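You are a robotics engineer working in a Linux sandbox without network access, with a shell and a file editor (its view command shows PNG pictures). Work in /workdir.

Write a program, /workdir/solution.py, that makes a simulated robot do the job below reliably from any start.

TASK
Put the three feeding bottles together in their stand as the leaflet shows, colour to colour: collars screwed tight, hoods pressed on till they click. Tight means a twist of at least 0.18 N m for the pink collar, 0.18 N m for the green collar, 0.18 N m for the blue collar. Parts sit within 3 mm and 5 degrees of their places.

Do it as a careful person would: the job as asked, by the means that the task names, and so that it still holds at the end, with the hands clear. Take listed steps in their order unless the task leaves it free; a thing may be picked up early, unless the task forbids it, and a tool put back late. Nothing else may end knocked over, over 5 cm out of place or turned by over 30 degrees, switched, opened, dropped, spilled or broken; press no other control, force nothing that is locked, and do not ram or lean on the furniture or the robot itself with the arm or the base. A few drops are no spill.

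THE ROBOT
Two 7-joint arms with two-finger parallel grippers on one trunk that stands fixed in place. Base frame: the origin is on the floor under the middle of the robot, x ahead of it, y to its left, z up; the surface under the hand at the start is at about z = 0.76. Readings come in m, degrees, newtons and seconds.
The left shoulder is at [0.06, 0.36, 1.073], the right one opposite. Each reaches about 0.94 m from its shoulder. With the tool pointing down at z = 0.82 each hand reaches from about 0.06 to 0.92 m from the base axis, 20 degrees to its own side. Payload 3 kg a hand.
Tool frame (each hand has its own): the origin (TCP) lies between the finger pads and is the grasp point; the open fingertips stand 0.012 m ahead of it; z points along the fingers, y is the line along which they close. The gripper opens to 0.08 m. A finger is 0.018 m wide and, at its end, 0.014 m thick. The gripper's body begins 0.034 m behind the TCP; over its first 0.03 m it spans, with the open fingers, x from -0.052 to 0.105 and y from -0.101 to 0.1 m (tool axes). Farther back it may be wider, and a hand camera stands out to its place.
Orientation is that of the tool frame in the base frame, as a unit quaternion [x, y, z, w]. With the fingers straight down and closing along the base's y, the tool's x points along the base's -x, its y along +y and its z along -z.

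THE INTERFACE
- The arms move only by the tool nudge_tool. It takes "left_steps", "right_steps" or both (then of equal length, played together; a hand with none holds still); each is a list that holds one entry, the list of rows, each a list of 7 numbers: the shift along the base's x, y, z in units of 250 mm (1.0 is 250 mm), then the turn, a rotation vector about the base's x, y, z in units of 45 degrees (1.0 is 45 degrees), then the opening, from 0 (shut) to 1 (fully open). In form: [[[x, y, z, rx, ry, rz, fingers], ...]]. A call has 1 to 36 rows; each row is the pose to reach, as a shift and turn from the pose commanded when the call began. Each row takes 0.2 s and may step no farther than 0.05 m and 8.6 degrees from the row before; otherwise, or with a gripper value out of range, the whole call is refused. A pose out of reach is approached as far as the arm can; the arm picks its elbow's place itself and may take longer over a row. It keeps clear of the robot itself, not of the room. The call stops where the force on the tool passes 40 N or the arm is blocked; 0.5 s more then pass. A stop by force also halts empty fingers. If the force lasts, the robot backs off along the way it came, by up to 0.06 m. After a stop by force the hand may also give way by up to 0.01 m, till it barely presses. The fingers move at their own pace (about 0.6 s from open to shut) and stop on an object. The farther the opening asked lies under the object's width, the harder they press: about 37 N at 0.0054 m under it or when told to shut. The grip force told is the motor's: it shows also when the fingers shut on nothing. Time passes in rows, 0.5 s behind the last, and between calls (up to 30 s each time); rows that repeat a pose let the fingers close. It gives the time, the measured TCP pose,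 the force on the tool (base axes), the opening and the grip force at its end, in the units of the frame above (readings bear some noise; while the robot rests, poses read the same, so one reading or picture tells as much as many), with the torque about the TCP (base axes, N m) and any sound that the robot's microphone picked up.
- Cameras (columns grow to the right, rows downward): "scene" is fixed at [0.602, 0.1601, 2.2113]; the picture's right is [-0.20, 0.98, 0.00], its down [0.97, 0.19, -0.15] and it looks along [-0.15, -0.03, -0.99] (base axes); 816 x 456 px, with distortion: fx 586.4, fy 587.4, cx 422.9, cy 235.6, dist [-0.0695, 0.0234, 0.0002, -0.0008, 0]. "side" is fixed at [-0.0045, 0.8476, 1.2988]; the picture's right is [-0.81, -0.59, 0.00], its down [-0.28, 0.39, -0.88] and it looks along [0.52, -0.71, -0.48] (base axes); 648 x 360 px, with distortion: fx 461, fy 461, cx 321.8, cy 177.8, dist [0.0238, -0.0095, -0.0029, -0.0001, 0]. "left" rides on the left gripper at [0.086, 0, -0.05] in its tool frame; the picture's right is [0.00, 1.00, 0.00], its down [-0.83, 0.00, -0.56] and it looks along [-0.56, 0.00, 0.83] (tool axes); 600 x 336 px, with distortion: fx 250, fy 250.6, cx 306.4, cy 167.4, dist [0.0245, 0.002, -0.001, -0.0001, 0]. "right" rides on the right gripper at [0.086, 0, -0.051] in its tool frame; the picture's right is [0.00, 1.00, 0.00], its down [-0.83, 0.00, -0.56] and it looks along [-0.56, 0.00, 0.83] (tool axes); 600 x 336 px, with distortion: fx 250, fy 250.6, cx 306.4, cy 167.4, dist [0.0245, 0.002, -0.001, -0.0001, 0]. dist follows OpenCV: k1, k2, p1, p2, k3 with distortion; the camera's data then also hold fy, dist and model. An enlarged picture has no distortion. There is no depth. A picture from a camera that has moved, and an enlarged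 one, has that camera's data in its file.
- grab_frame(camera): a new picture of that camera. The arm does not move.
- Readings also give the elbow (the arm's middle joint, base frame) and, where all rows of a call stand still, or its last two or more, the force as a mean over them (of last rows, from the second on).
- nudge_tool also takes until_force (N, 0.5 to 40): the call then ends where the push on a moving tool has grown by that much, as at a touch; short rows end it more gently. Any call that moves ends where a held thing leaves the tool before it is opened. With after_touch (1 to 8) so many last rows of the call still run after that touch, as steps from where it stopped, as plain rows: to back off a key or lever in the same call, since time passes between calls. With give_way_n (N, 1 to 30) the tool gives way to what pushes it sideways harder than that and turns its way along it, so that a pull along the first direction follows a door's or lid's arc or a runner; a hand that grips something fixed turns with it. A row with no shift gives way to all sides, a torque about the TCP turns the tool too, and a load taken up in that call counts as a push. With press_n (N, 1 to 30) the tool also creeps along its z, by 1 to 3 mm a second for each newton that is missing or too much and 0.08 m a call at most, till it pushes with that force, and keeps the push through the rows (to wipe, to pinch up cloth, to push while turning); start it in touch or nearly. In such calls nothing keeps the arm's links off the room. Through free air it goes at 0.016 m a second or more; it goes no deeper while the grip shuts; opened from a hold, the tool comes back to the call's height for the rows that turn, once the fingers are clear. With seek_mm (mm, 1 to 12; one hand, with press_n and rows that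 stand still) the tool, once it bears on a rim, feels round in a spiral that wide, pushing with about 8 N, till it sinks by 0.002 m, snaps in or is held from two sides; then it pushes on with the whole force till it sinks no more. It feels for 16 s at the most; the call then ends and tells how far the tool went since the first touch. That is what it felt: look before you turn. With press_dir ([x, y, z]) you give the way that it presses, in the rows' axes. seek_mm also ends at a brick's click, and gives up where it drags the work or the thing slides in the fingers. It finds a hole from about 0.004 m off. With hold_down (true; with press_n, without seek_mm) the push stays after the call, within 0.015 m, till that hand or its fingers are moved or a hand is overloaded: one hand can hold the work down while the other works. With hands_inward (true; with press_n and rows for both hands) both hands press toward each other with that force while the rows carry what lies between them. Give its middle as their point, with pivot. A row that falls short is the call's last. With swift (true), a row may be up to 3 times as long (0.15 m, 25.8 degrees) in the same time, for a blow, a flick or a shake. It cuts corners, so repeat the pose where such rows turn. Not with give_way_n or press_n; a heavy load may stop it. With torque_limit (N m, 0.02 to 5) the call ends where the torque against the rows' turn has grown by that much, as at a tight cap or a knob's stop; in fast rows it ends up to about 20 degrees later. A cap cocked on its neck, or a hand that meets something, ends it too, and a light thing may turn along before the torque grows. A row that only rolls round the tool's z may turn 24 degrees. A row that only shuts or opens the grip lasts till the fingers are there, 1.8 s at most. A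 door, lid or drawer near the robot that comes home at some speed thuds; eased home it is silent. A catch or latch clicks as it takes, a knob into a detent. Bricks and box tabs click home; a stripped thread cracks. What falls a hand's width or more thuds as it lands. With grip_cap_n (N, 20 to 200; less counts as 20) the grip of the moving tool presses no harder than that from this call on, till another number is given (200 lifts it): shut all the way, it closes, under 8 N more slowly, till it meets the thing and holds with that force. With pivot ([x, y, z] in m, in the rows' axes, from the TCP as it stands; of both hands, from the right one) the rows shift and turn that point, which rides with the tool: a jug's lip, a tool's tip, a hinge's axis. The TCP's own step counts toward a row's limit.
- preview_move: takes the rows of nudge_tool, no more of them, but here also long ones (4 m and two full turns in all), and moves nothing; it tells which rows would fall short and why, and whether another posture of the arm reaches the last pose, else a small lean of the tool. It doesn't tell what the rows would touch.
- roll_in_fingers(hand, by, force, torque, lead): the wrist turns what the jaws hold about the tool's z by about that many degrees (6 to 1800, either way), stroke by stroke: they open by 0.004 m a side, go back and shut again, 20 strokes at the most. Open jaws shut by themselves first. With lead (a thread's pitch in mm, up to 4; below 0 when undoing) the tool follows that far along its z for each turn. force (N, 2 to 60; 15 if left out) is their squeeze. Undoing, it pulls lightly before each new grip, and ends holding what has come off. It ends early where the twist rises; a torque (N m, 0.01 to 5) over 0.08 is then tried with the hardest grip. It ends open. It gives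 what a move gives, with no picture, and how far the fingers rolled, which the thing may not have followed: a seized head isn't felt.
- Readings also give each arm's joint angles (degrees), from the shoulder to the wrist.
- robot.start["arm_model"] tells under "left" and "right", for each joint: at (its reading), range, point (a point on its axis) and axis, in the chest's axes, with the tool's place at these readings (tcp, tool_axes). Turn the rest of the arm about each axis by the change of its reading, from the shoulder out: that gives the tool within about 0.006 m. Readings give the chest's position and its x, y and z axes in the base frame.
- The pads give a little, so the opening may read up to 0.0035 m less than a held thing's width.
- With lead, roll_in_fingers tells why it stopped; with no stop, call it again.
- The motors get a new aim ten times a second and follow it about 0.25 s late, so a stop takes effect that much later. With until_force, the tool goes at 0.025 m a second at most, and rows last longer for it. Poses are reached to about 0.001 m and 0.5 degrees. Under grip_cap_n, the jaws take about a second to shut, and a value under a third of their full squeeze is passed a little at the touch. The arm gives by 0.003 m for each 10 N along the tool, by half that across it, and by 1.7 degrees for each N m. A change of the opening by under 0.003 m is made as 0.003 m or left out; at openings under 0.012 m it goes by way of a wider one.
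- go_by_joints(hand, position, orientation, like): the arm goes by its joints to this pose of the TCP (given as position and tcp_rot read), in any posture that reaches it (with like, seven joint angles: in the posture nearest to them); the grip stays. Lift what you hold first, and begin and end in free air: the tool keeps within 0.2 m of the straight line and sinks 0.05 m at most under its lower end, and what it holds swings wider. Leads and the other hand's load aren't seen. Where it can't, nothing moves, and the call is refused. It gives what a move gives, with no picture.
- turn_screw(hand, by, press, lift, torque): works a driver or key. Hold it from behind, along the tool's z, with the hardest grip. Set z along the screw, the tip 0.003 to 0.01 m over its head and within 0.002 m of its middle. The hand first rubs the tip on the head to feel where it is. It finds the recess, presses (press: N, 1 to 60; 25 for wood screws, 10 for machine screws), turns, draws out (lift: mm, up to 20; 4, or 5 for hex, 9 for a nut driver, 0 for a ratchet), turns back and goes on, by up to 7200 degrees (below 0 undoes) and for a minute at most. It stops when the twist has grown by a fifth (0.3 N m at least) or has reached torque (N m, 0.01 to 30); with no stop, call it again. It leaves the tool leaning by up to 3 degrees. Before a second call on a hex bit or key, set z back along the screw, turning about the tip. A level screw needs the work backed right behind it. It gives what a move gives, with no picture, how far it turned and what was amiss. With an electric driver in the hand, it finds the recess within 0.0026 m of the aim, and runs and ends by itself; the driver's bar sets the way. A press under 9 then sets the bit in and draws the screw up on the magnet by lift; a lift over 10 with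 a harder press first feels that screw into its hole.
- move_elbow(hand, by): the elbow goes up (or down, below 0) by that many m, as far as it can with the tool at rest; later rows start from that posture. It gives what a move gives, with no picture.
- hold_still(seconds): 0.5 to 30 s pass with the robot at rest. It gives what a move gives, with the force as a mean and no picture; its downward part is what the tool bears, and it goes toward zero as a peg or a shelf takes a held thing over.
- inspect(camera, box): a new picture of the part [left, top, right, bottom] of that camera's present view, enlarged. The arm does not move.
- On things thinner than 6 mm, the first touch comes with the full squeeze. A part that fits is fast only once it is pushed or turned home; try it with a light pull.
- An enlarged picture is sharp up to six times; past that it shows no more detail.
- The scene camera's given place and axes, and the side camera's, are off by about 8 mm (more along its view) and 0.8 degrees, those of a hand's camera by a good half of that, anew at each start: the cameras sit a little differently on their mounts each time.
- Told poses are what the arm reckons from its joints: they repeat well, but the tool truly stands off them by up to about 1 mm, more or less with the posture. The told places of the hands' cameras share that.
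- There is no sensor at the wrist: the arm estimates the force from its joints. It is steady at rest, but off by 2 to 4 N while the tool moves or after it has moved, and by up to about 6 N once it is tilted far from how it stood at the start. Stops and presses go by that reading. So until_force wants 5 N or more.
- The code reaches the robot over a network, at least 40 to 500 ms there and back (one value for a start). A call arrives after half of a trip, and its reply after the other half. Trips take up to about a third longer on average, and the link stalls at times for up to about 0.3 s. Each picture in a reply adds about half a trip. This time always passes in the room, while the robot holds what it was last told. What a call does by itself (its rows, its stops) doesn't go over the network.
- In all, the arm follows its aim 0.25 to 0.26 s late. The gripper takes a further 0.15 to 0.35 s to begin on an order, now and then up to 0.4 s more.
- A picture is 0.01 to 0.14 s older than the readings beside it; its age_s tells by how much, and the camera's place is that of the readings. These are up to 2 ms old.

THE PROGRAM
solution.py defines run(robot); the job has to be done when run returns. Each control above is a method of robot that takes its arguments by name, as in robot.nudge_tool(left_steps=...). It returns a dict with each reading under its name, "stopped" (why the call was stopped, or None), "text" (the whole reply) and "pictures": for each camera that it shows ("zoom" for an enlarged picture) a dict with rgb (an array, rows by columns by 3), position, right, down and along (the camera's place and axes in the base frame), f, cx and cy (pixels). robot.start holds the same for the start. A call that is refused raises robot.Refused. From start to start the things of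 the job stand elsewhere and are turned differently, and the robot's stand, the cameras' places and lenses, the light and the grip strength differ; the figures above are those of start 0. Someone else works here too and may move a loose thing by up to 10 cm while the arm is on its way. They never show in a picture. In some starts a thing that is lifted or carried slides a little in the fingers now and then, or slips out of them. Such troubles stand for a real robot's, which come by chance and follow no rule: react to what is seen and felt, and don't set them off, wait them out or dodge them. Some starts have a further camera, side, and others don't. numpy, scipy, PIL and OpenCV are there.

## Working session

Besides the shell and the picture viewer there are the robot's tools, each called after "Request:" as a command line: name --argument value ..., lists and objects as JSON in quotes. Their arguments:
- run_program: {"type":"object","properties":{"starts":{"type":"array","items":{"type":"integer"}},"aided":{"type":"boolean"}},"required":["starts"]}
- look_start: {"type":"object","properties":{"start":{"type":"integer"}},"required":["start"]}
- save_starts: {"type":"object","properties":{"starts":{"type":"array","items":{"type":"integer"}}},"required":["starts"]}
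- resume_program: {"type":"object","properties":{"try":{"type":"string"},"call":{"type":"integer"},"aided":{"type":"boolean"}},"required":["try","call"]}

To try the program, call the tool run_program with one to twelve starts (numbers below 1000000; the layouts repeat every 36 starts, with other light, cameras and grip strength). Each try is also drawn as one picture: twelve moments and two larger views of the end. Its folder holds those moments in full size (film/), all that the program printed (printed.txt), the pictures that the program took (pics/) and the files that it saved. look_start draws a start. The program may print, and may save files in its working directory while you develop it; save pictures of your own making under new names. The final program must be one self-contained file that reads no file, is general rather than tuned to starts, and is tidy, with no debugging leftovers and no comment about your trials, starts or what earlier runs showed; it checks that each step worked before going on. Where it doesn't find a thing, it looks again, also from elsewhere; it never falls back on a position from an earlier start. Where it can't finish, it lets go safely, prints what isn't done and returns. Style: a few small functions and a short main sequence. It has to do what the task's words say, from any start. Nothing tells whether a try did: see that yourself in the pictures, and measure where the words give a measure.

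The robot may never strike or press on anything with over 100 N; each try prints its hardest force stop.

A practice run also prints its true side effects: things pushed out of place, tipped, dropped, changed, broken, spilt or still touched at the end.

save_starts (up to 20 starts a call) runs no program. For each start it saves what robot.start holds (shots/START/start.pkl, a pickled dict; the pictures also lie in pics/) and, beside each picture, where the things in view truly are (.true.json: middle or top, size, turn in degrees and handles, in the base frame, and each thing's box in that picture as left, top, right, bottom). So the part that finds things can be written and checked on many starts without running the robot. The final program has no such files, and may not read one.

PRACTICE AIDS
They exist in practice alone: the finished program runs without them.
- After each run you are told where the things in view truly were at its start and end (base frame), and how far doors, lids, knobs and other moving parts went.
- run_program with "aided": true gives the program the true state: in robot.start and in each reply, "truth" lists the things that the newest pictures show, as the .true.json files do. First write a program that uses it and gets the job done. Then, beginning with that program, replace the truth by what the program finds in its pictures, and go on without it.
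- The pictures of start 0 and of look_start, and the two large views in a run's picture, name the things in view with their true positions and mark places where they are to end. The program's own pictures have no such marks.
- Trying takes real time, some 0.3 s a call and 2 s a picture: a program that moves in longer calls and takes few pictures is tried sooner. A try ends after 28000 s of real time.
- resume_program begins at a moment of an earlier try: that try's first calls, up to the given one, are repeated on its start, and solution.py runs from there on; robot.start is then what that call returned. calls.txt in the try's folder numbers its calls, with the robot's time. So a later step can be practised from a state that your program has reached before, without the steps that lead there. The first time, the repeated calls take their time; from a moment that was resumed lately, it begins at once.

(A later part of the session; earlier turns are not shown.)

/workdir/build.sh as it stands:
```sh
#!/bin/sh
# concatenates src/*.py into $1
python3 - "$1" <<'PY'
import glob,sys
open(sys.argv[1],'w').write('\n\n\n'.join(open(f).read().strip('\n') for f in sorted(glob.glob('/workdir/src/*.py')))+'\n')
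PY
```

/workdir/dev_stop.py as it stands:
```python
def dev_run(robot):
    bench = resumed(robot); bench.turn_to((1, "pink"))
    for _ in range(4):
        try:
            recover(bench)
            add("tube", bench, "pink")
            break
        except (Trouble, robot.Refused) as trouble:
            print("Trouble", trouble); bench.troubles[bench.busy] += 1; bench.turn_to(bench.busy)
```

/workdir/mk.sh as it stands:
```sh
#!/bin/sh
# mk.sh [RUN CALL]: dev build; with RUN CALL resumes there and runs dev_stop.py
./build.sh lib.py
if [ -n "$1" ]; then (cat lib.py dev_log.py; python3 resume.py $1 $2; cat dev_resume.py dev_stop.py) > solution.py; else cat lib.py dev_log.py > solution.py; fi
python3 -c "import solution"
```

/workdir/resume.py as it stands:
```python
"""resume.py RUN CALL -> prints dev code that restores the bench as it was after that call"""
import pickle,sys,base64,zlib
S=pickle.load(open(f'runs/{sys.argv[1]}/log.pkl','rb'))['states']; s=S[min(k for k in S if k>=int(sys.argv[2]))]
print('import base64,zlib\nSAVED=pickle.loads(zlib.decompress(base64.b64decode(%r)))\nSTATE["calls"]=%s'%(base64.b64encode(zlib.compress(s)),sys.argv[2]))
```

```bash
cd /workdir && cat src/a_head.py src/f_arm.py src/j_skills.py
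```

```text
"""Assemble three feeding bottles in their stand: bottles, vent tubes, teats, collars, hoods."""
import contextlib
import copy
import itertools
from collections import Counter
from dataclasses import dataclass, replace
from functools import partial

import cv2
import numpy as np
from scipy.spatial import ConvexHull, KDTree
from scipy.spatial.transform import Rotation

TABLE = 0.76
UP = np.array([0.0, 0.0, 1.0])
LEVEL = np.array([1.0, 1.0, 0.0])
COLOURS = ("pink", "green", "blue")


def unit(v):
    return v / np.linalg.norm(v, axis=-1, keepdims=True)


def turn(vector):
    """Rotation matrix of a rotation vector in radians."""
    return Rotation.from_rotvec(vector).as_matrix()


def aligning(a, b):
    """The least rotation that takes the direction a to b."""
    axis = np.cross(a, b)
    return turn(axis * np.arctan2(np.linalg.norm(axis), a @ b) / (np.linalg.norm(axis) + 1e-12))


def heading(degrees):
    return np.array([np.cos(np.radians(degrees)), np.sin(np.radians(degrees)), 0.0])


def azimuth(direction):
    return np.degrees(np.arctan2(direction[1], direction[0]))


def pointing(yaw, tilt=0.0):
    """Tool axes with the fingers down, leant forward by tilt and then turned by yaw (degrees)."""
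    return Rotation.from_euler("ZY", [yaw, -tilt], degrees=True).as_matrix() @ np.diag([-1.0, 1.0, -1.0])


class Trouble(Exception):
    """A step did not go as it should."""


@dataclass(eq=False)
class Pose:
    """A pose of the tool with the posture that reaches it and what it costs in awkwardness and lack of room."""
    place: np.ndarray
    frame: np.ndarray
    posture: np.ndarray
    opening: float = 0.08
    cost: float = 0.0
    number: int = 0


class Arm:
    """One arm with its gripper and camera.

    load is the part that it holds, in the tool frame, and swings tells that it was taken lying, so that it may pivot in the jaws;
    home is the pose in which it waits, keep_off the space that the other arm fills in its own, and walls the empty room;
    way_back is a pose that it came through, if it has just been blocked;
    strain is how far the tool has been pushed off its commanded place;
    whim is how much chance may sway the choice of its poses, so that a step that keeps failing is tried in other ways.
    """

    def __init__(self, robot, side, readings):
        self.robot, self.side, self.readings = robot, side, readings
        self.chain = Chain(robot.start["arm_model"][side], np.array(robot.start["chest position"]))
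        self.inward = 1 if side == "right" else -1
        self.opening, self.mount, self.strain = 0.08, np.zeros(6), np.zeros(3)
        self.load = self.wood = self.home = self.keep_off = self.way_back = None
        self.walls = Room([], None)
        self.whim, self.clicked, self.swings = 0.0, False, False
        self.lens = View(robot.start["pictures"][side], np.zeros(2), self.mount).within(*self.pose())

    def read(self, name):
        return np.array(self.readings[f"{self.side}_{name}"], float)

    def pose(self):
        return self.read("position"), Rotation.from_quat(self.read("tcp_rot")).as_matrix()

    def width(self):
        return float(self.read("gripper_width"))

    def posture(self):
        return np.radians(self.read("joint angles"))

    def stance(self):
        return Pose(*self.pose(), self.posture())

    def held(self):
        """The load in the base frame."""
        return self.load.placed(*self.pose())

    def hold(self, part):
        """Takes note of a part as the load, which the jaws have centred between them."""
        load, flat = part.within(*self.pose()), np.array([1, 0, 1])
        along, axis = -load.place @ load.frame[:, 2], unit(load.frame[:, 2] * flat)
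        axes = np.array([np.cross([0, 1, 0], axis), [0, 1, 0], axis]).T
        self.load, self.swings = replace(load, place=load.at(along) * flat - along * axis, frame=axes), 30 < part.lean() < 150

    def check_load(self, view):
        """Takes note if the load has sunk or swung in the jaws, and tells whether it is known how it sits there."""
        load, view = self.load, view.within(*self.pose())
        model = replace(load, kind="squeezed teat") if load.kind == "teat" else load
        if not self.swings:
            seen, = fit([replace(model, place=np.zeros(3), frame=np.eye(3))], [view.within(load.place, load.frame)], SINKS, 0.012)
            if seen.match > 0.4 and seen.place[2] * self.held().frame[2, 2] < -0.0015:
                self.load = replace(load, place=load.at(seen.place[2] - 0.001))
            if seen.match > 0.6 and load.kind != "bottle":
                self.load.place[1] = np.clip(load.place[1] + 0.8 * seen.place[1], -0.002, 0.002)
            return True
        best, = fit([model], [view], SHIFTS, 0.012)
        down, needed = -self.pose()[1][2] * [1, 0, 1], best.match + 0.12
        for drop, angle in itertools.product((0, 0.007), np.radians(range(-60, 61, 15))) if best.match < 0.8 else ():
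            seen, = fit([model.moved(drop * down, turn([0, angle, 0]), np.zeros(3))], [view], SWINGS, 0.012)
            best = seen if seen.match > max(needed, best.match) else best
        if best.match > 0.5 and np.linalg.norm(best.place - load.place) > 0.003:
            self.load = replace(best, kind=load.kind, place=best.place * [1, 0, 1])
        return best.match > 0.65

    def order(self, control, **arguments):
        before, reply = self.stance(), getattr(self.robot, control)(**arguments)
        self.readings.update(reply)
        self.way_back = self.halfway(before, self.stance()) if "blocked" in (reply["stopped"] or "") else None
        self.strain, self.clicked = np.zeros(3), bool(self.load) and (self.clicked or "heard: snap" in reply["text"])
        if "left the tool" in (reply["stopped"] or "") or self.load and self.width() < 0.004:
            lost, self.load = self.load, None
            raise Trouble(f"the {lost or 'part'} slipped out of the fingers")
        if reply["stopped"] and not {"until_force", "torque_limit", "seek_mm"} & set(arguments):
            raise Trouble(reply["stopped"])
        return reply

    def nudge(self, shift=(0, 0, 0), spin=(0, 0, 0), rows=1, **options):
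        """Shifts (m) and turns (degrees) the tool in even rows, and lets it come to rest."""
        whole, ease = np.append(np.divide(shift, 0.25), np.divide(spin, 45)), np.append(self.strain / 0.25, np.zeros(3))
        steps = [[*(ease + whole * min(1, k / rows)).tolist(), self.opening / 0.08] for k in range(1, rows + 2)]
        return self.order("nudge_tool", **{f"{self.side}_steps": [steps]}, **options)

    def glide(self, place, frame=None, pace=0.02, **options):
        """Goes straight to a pose; pace is the length of a row."""
        now, axes = self.pose()
        spin = Rotation.from_matrix((axes if frame is None else frame) @ axes.T).as_rotvec(degrees=True)
        rows = max(np.linalg.norm(place - now) / pace, np.linalg.norm(spin) / 7, 1)
        reply = self.nudge(place - now, spin, min(35, int(np.ceil(rows))), **options)
        if not reply["stopped"] and np.linalg.norm(self.pose()[0] - place) > 0.007:
            raise Trouble("the arm fell short of its aim")
        return reply

    def touch(self, place):
        """Goes gently toward a place; tells whether something was met on the way."""
        return bool(self.glide(place, pace=0.005, until_force=7)["stopped"])

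    def press(self, force, turn_by=0, rows=6, shift=(0, 0, 0), **options):
        """Pushes straight down with a force, turning about the vertical meanwhile; the next other move takes the push off."""
        self.strain = np.zeros(3)
        reply = self.nudge(shift, turn_by * UP, rows, press_n=force, press_dir=[0, 0, -1], **options)
        if not reply["stopped"]:
            self.strain = 0.0006 * max(0, self.read("contact_force")[2]) * UP
        return reply

    def jaws(self, opening, **options):
        """Opens or shuts the jaws, once any push is taken off; a stop takes it off as well."""
        if self.strain.any():
            with contextlib.suppress(Trouble):
                self.nudge()
        self.opening, before = float(np.clip(opening, 0, 0.08)), self.pose()[0]
        self.nudge(**options)
        if np.linalg.norm(self.pose()[0] - before) > 0.002 and opening == 0:
            self.strain = self.pose()[0] - before

    def halfway(self, start, goal):
        """The pose between two others in a move by the joints."""
        posture = (start.posture + goal.posture) / 2
        return Pose(*(value[0] for value in self.chain.forward(posture[None])[2:]), posture)

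    def strays(self, goal):
        """Whether the tool would get so far off the straight line, in a move by the joints, that the robot may choose a way of its own."""
        places = self.chain.forward(np.linspace(self.posture(), goal.posture, 24))[2]
        line = np.linspace(places[0], places[-1], 24)
        return KDTree(line).query(places)[0].max() > 0.13 or places[:, 2].min() < line[:, 2].min() - 0.03

    def swing(self, pose, splits=3):
        """Goes to a pose by the joints; in stages if that way is far from straight, or refused as a whole."""
        try:
            if not (splits and self.strays(pose)):
                return self.order("go_by_joints", hand=self.side, position=pose.place.tolist(), like=np.degrees(pose.posture).tolist(),
                                  orientation=Rotation.from_matrix(pose.frame).as_quat().tolist())
        except self.robot.Refused:
            if not splits:
                raise
        for stage in (self.halfway(self.stance(), pose), pose):
            self.swing(stage, splits - 1)

    def look(self, *things):
        """A picture from the hand's camera, enlarged on the given things."""
        place, frame = self.pose()
        low, high = np.zeros(2), np.array(self.lens.clear.shape[::-1])
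        if things:
            pixels = self.lens.project((np.vstack([p for thing in things for p in thing.pieces()]) - place) @ frame)
            low, high = np.clip(pixels.min(0) - 24, 0, high - 48), np.clip(pixels.max(0) + 24, 48, high)
        picture = self.robot.inspect(camera=self.side, box=np.int32([*low, *high]).tolist())["pictures"]["zoom"]
        view, own = View(picture, self.wood, self.mount), hand_shape(self.width())[:2] + (self.load.pieces() if self.load else [])
        self.wood = view.wood
        return view.hiding([piece @ frame.T + place for piece in own])
def draw_out(bench, arm):
    """Pulls a load that reaches into an open end of the leaflet out from under it."""
    for leaflet in (thing for thing in bench.fixtures if thing.kind == "leaflet"):
        x, y, _ = skin(arm.held().within(leaflet.place, leaflet.frame).pieces()).T
        inside = (np.abs(x) < 0.085) & (np.abs(y) < 0.22)
        if inside.any() and np.abs(y).max() > 0.21:
            depth = 0.23 - np.abs(y[inside]).min()
            slide(arm, shifted(arm, arm.stance(), np.sign(y[0]) * depth * leaflet.frame[:, 1] + 0.003 * UP))


def girth(part, place):
    """The part's greatest width near a place on its axis."""
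    points, height = skin(SHAPES[part.kind]), (place - part.place) @ part.frame[:, 2]
    return 2 * np.linalg.norm(points[np.abs(points[:, 2] - height) < 0.015, :2], axis=1).max()


def pick(bench, arm, part, grip):
    """Takes a loose part, following it by eye on the way down."""
    bench.go(arm, shifted(arm, grip, 0.2 * UP))
    wide = bench.confirm(arm)
    arm.jaws(grip.opening)
    arm.glide(grip.place + 0.055 * UP, grip.frame)
    close, lies = arm.look(part), abs(part.frame[2, 2]) < 0.9999 or part.bottom() > TABLE + 0.004
    seen, = fit(fit([part], [wide, close], FLOATS if lies else SLIDES), [close], reach=0.005)
    if seen.match < 0.35:
        raise Trouble(f"the {part} is not seen where it was")
    spin = seen.frame @ part.frame.T
    place, frame = spin @ (grip.place - part.place) + seen.place, turn(Rotation.from_matrix(spin).as_rotvec() * UP) @ grip.frame
    arm.glide(place + 0.04 * UP, frame)
    if arm.glide(place, frame, pace=0.005, until_force=10)["stopped"]:
        raise Trouble(f"the fingers met something at the {part}")
    arm.jaws(0, grip_cap_n=HANDLING[part.kind].squeeze)
    if arm.width() < 0.004:
        raise Trouble(f"the fingers missed the {part}")
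    if arm.width() > girth(seen, place) + 0.014:
        raise Trouble(f"the fingers caught something else with the {part}")
    arm.hold(seen)
    bench.loose.remove(part)
    draw_out(bench, arm)
    rise(arm, 0.03)
    if arm.swings:
        arm.check_load(arm.look())


def let_go(arm, opening):
    """Opens the jaws and gives the load as it was let go."""
    part, arm.load = arm.held(), None
    arm.jaws(opening)
    return part


def hand_over(bench, giver, give, take):
    """Passes the load to the other hand, which takes it by its top; gives that arm."""
    taker = bench.other(giver)
    bench.go(giver, give)
    travel(taker, giver, Room(bench.things() + [giver.held()], bench.table), shifted(taker, take, -0.08 * take.frame[:, 2]))
    taker.jaws(0.075)
    if taker.glide(giver.held().at(HANDLING[giver.load.kind].tips + 0.012), take.frame, pace=0.005, until_force=12)["stopped"]:
        raise Trouble(f"the other hand met something at the {giver.load}")
    taker.jaws(0, grip_cap_n=HANDLING[giver.load.kind].squeeze)
    if taker.width() < 0.6 * HANDLING[giver.load.kind].width:
        raise Trouble(f"the other hand missed the {giver.load}")
    taker.hold(let_go(giver, 0.075))
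    taker.swings = False
    slide(giver, shifted(giver, giver.stance(), -0.08 * give.frame[:, 2]))
    return taker


def lay_down(bench, arm):
    """Puts the load on an open spot of the table; if it is upside down, by way of the other hand."""
    if arm.load.frame[2, 2] > 0.6 and arm.load.kind != "tube" and (poses := meeting(bench, arm)):
        arm = hand_over(bench, arm, *poses)
    options = resting_poses(bench, arm, 70) or resting_poses(bench, arm, 30)
    if not options:
        raise Trouble(f"there is no room to put the {arm.load} down")
    pose = min(options, key=lambda option: option[0])[1]
    bench.go(arm, shifted(arm, pose, 0.065 * UP))
    planned = arm.held()
    arm.check_load(bench.confirm(arm))
    if abs(arm.held().lean() - planned.lean()) > 15:
        raise Trouble(f"the {arm.load} has swung in the fingers")
    arm.glide(pose.place + 0.035 * UP, pose.frame)
    arm.touch(pose.place)
    part = settled(let_go(arm, pose.opening))
    rise(arm, 0.06)
    bench.loose += fit([part], [arm.look(part)], reach=0.015)
    rise(arm, 0.14)


def empty_hands(bench):
    for arm in bench.arms:
        if arm.load:
            lay_down(bench, arm)


def take_anyhow(bench, part):
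    """Takes a part by whatever grip there is room for; a neighbour that hems it in is set aside first."""
    empty_hands(bench)
    ways = any_ways(bench, part, bench.room(part))
    if not ways or ways[0][0] > 6:
        for neighbour in sorted(bench.loose, key=lambda other: np.linalg.norm(other.middle() - part.middle()))[1:5]:
            freed, moves = any_ways(bench, part, bench.room(part, neighbour)), any_ways(bench, neighbour, bench.room(neighbour))
            if freed and moves and (not ways or max(freed[0][0], moves[0][0]) < ways[0][0] - 2):
                pick(bench, moves[0][1], neighbour, moves[0][2])
                lay_down(bench, moves[0][1])
                ways = any_ways(bench, part, bench.room(part))
                break
    if not ways:
        raise Trouble(f"no hand can get at the {part}")
    pick(bench, ways[0][1], part, ways[0][2])
    return ways[0][1]


def make_room(bench):
    """Sets aside the parts that bottles in the stand would hem in."""
    for part in list(bench.loose):
        if part.kind != "bottle" and part in bench.loose:
            later = any_ways(bench, part, foreseen(bench, part.kind).room(part))
            if not later or later[0][0] > 3.5:
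                bottles = [other for other in bench.loose if other.kind == "bottle"]
                early = any_ways(bench, part, bench.room(part, *bottles))
                if early and (not later or early[0][0] < later[0][0] - 1.5):
                    lay_down(bench, take_anyhow(bench, part))


def fetch(bench, kind, colour):
    """Gets a part into a hand such that it can go on a stack, and gives that arm."""
    for _ in range(4):
        arm = next((arm for arm in bench.arms if arm.load), None)
        if not arm:
            parts = [part for part in bench.loose if suits(part, kind, colour)]
            if not parts:
                raise Trouble(f"no {kind} for the {colour} bottle is to be seen")
            ways = [(*way, part) for part in parts for way in direct_ways(bench, part, colour)[:1] if way[0] < 5]
            if ways:
                _, arm, grip, part = min(ways, key=lambda way: way[0])
                pick(bench, arm, part, grip)
            else:
                arm = take_anyhow(bench, min(parts, key=lambda part: min((way[0] for way in any_ways(bench, part, bench.room(part))), default=99)))
        well_held = suits(arm.load, kind, colour) and arm.width() > 0.6 * HANDLING[kind].width and (kind == "tube" or not arm.swings)
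        if well_held and any(pose.cost < 6 for pose in standing_poses(bench, arm, colour)):
            return arm
        lay_down(bench, arm)
    raise Trouble(f"the {kind} cannot be held as the {colour} bottle needs it")


def note_top(bench, colour, view):
    """Sees exactly where the top of a stack is, unless the load hides it."""
    stack = bench.stacks[colour]
    known = [landmark_of(stack)] if stack[1:] else bench.rings()
    view = view if stack[1:] else view.hiding(bench.stacked())
    if sum(len(view.edges(thing, 2)[0]) for thing in known) < 30:
        return
    seen = fit(known, [view], reach=0.005)
    if seen[0].match < 0.4:
        raise Trouble(f"the {stack[-1]} is not seen where it was")
    if stack[1:]:
        stack[-1] = replace(stack[-1], place=stack[-1].place + seen[0].place - known[0].place)
    else:
        bench.note_stand(seen)


def line_up(bench, arm, colour):
    """Brings the load, upright, just over a stack."""
    how, poses = HANDLING[arm.load.kind], standing_poses(bench, arm, colour)
    if not poses:
        raise Trouble(f"the {arm.load} cannot be brought to the {colour} bottle")
    bench.go(arm, shifted(arm, poses[0], (how.clear + 0.035) * UP))
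    bench.confirm(arm)
    for _ in range(4):
        view = arm.look(arm.held(), *(bench.rings() if arm.load.kind == "bottle" else [landmark_of(bench.stacks[colour])]))
        if arm.load.kind != "tube":
            note_top(bench, colour, view)
        if not arm.check_load(view) or arm.held().lean() > 15:
            break
        frame = aligning(arm.held().frame[:, 2], UP) @ arm.pose()[1]
        place = destination(bench, arm.load, colour).place - frame @ arm.load.place
        if np.linalg.norm((place - arm.pose()[0]) * LEVEL) < 0.005:
            return arm.glide(place + (how.clear + 0.008) * UP, frame)
        arm.glide(place + (how.clear + 0.025) * UP, frame)
    raise Trouble(f"the {arm.load} does not stay put in the fingers")


def excess(arm):
    """How far the load stands over its seat."""
    return arm.held().place[2] - TABLE - HANDLING[arm.load.kind].seat


def lower(arm):
    """Lowers the load till it is in its place, or for a collar on its thread; where it catches, it is felt in."""
    kind, how = arm.load.kind, HANDLING[arm.load.kind]
    for _ in range(2):
        arm.touch(arm.pose()[0] - (excess(arm) - (how.drop or -0.003)) * UP)
        if excess(arm) <= how.enough:
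            return
        arm.check_load(arm.look(arm.held()))
    if excess(arm) > how.enough and kind == "collar":
        for angle in (-20, 20):
            arm.press(12, angle)
    if excess(arm) > how.enough and kind not in TINTS:
        arm.press(10, seek_mm=5)
    if excess(arm) > how.enough:
        raise Trouble(f"the {arm.load} does not go home")


def snap(arm, ring):
    """Presses the hood in hand down till it clicks, keeping it over the ring's middle."""
    for force in (24, 27, 30, 30):
        arm.press(force, rows=10, shift=(ring.place - arm.held().place) * LEVEL, torque_limit=2)
        if arm.clicked:
            return
    raise Trouble(f"the {arm.load} did not click")


def verify(bench, arm, colour):
    """Looks at the part last put on a stack."""
    stack = bench.stacks[colour]
    landmark = landmark_of(stack)
    top = np.append(landmark.place[:2], landmark.top())
    aims = np.array(list(itertools.product(YAWS, (0, 0.04, 0.08))))
    places = [top + 0.08 * UP - back * heading(yaw) for yaw, back in aims]
    for pose in ranked(arm, bench.room(), places, [pointing(yaw) for yaw in aims[:, 0]], arm.opening, 10 * aims[:, 1])[:1]:
        bench.go(arm, pose)
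    seen, = fit([landmark], [arm.look(landmark)])
    shift = seen.place - landmark.place
    if seen.match < 0.4 or np.linalg.norm(shift) > 0.005:
        doubtful = stack.pop() if stack[-1].kind in TINTS else stack[-1]
        raise Trouble(f"the {doubtful} does not sit right over the {stack[0]}")
    stack[-1] = replace(stack[-1], place=stack[-1].place + shift)


def add(kind, bench, colour):
    """Puts the next part on a stack."""
    arm = fetch(bench, kind, colour)
    line_up(bench, arm, colour)
    lower(arm)
    stack = bench.stacks[colour]
    if kind == "hood":
        snap(arm, stack[0])
    stack.append(destination(bench, arm.held(), colour) if kind not in ("collar", "hood") else seated(kind, stack))
    if kind == "collar":
        stack[-1].place[2] = min(arm.held().place[2], SEAT + 2 * PITCH)
    bench.built.pop(colour, None)
    let_go(arm, HANDLING[kind].opening)
    rise(arm, 0.08)
    if kind != "collar":
        verify(bench, arm, colour)


def straighten(bench, colour):
    """Sets a bottle upright that leans in its ring."""
    stack, bottle = bench.stacks[colour], bench.leaning[colour]
    height = max(0.108, max(part.top() for part in stack) - TABLE - 0.042)
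    room, frames = bench.room(*stack), [bottle.frame @ pointing(yaw) for yaw in YAWS]
    ways = [(pose.cost, arm, pose) for arm in bench.arms for pose in ranked(arm, room, [bottle.at(height)] * len(YAWS), frames, 0.072, rise=0.1)]
    if not ways:
        raise Trouble(f"no hand can get at the {bottle}")
    _, arm, grip = min(ways, key=lambda way: way[0])
    bench.go(arm, shifted(arm, grip, 0.1 * bottle.frame[:, 2]))
    arm.jaws(grip.opening)
    arm.touch(grip.place)
    arm.jaws(0, grip_cap_n=30)
    arm.glide(seated("bottle", stack).at(height + 0.001), aligning(bottle.frame[:, 2], UP) @ grip.frame, pace=0.004, until_force=20)
    arm.jaws(grip.opening)
    rise(arm, 0.1)
```

```bash
cd /workdir && ./mk.sh && cp -r src src_bak_043
```

```text
(no output)
```

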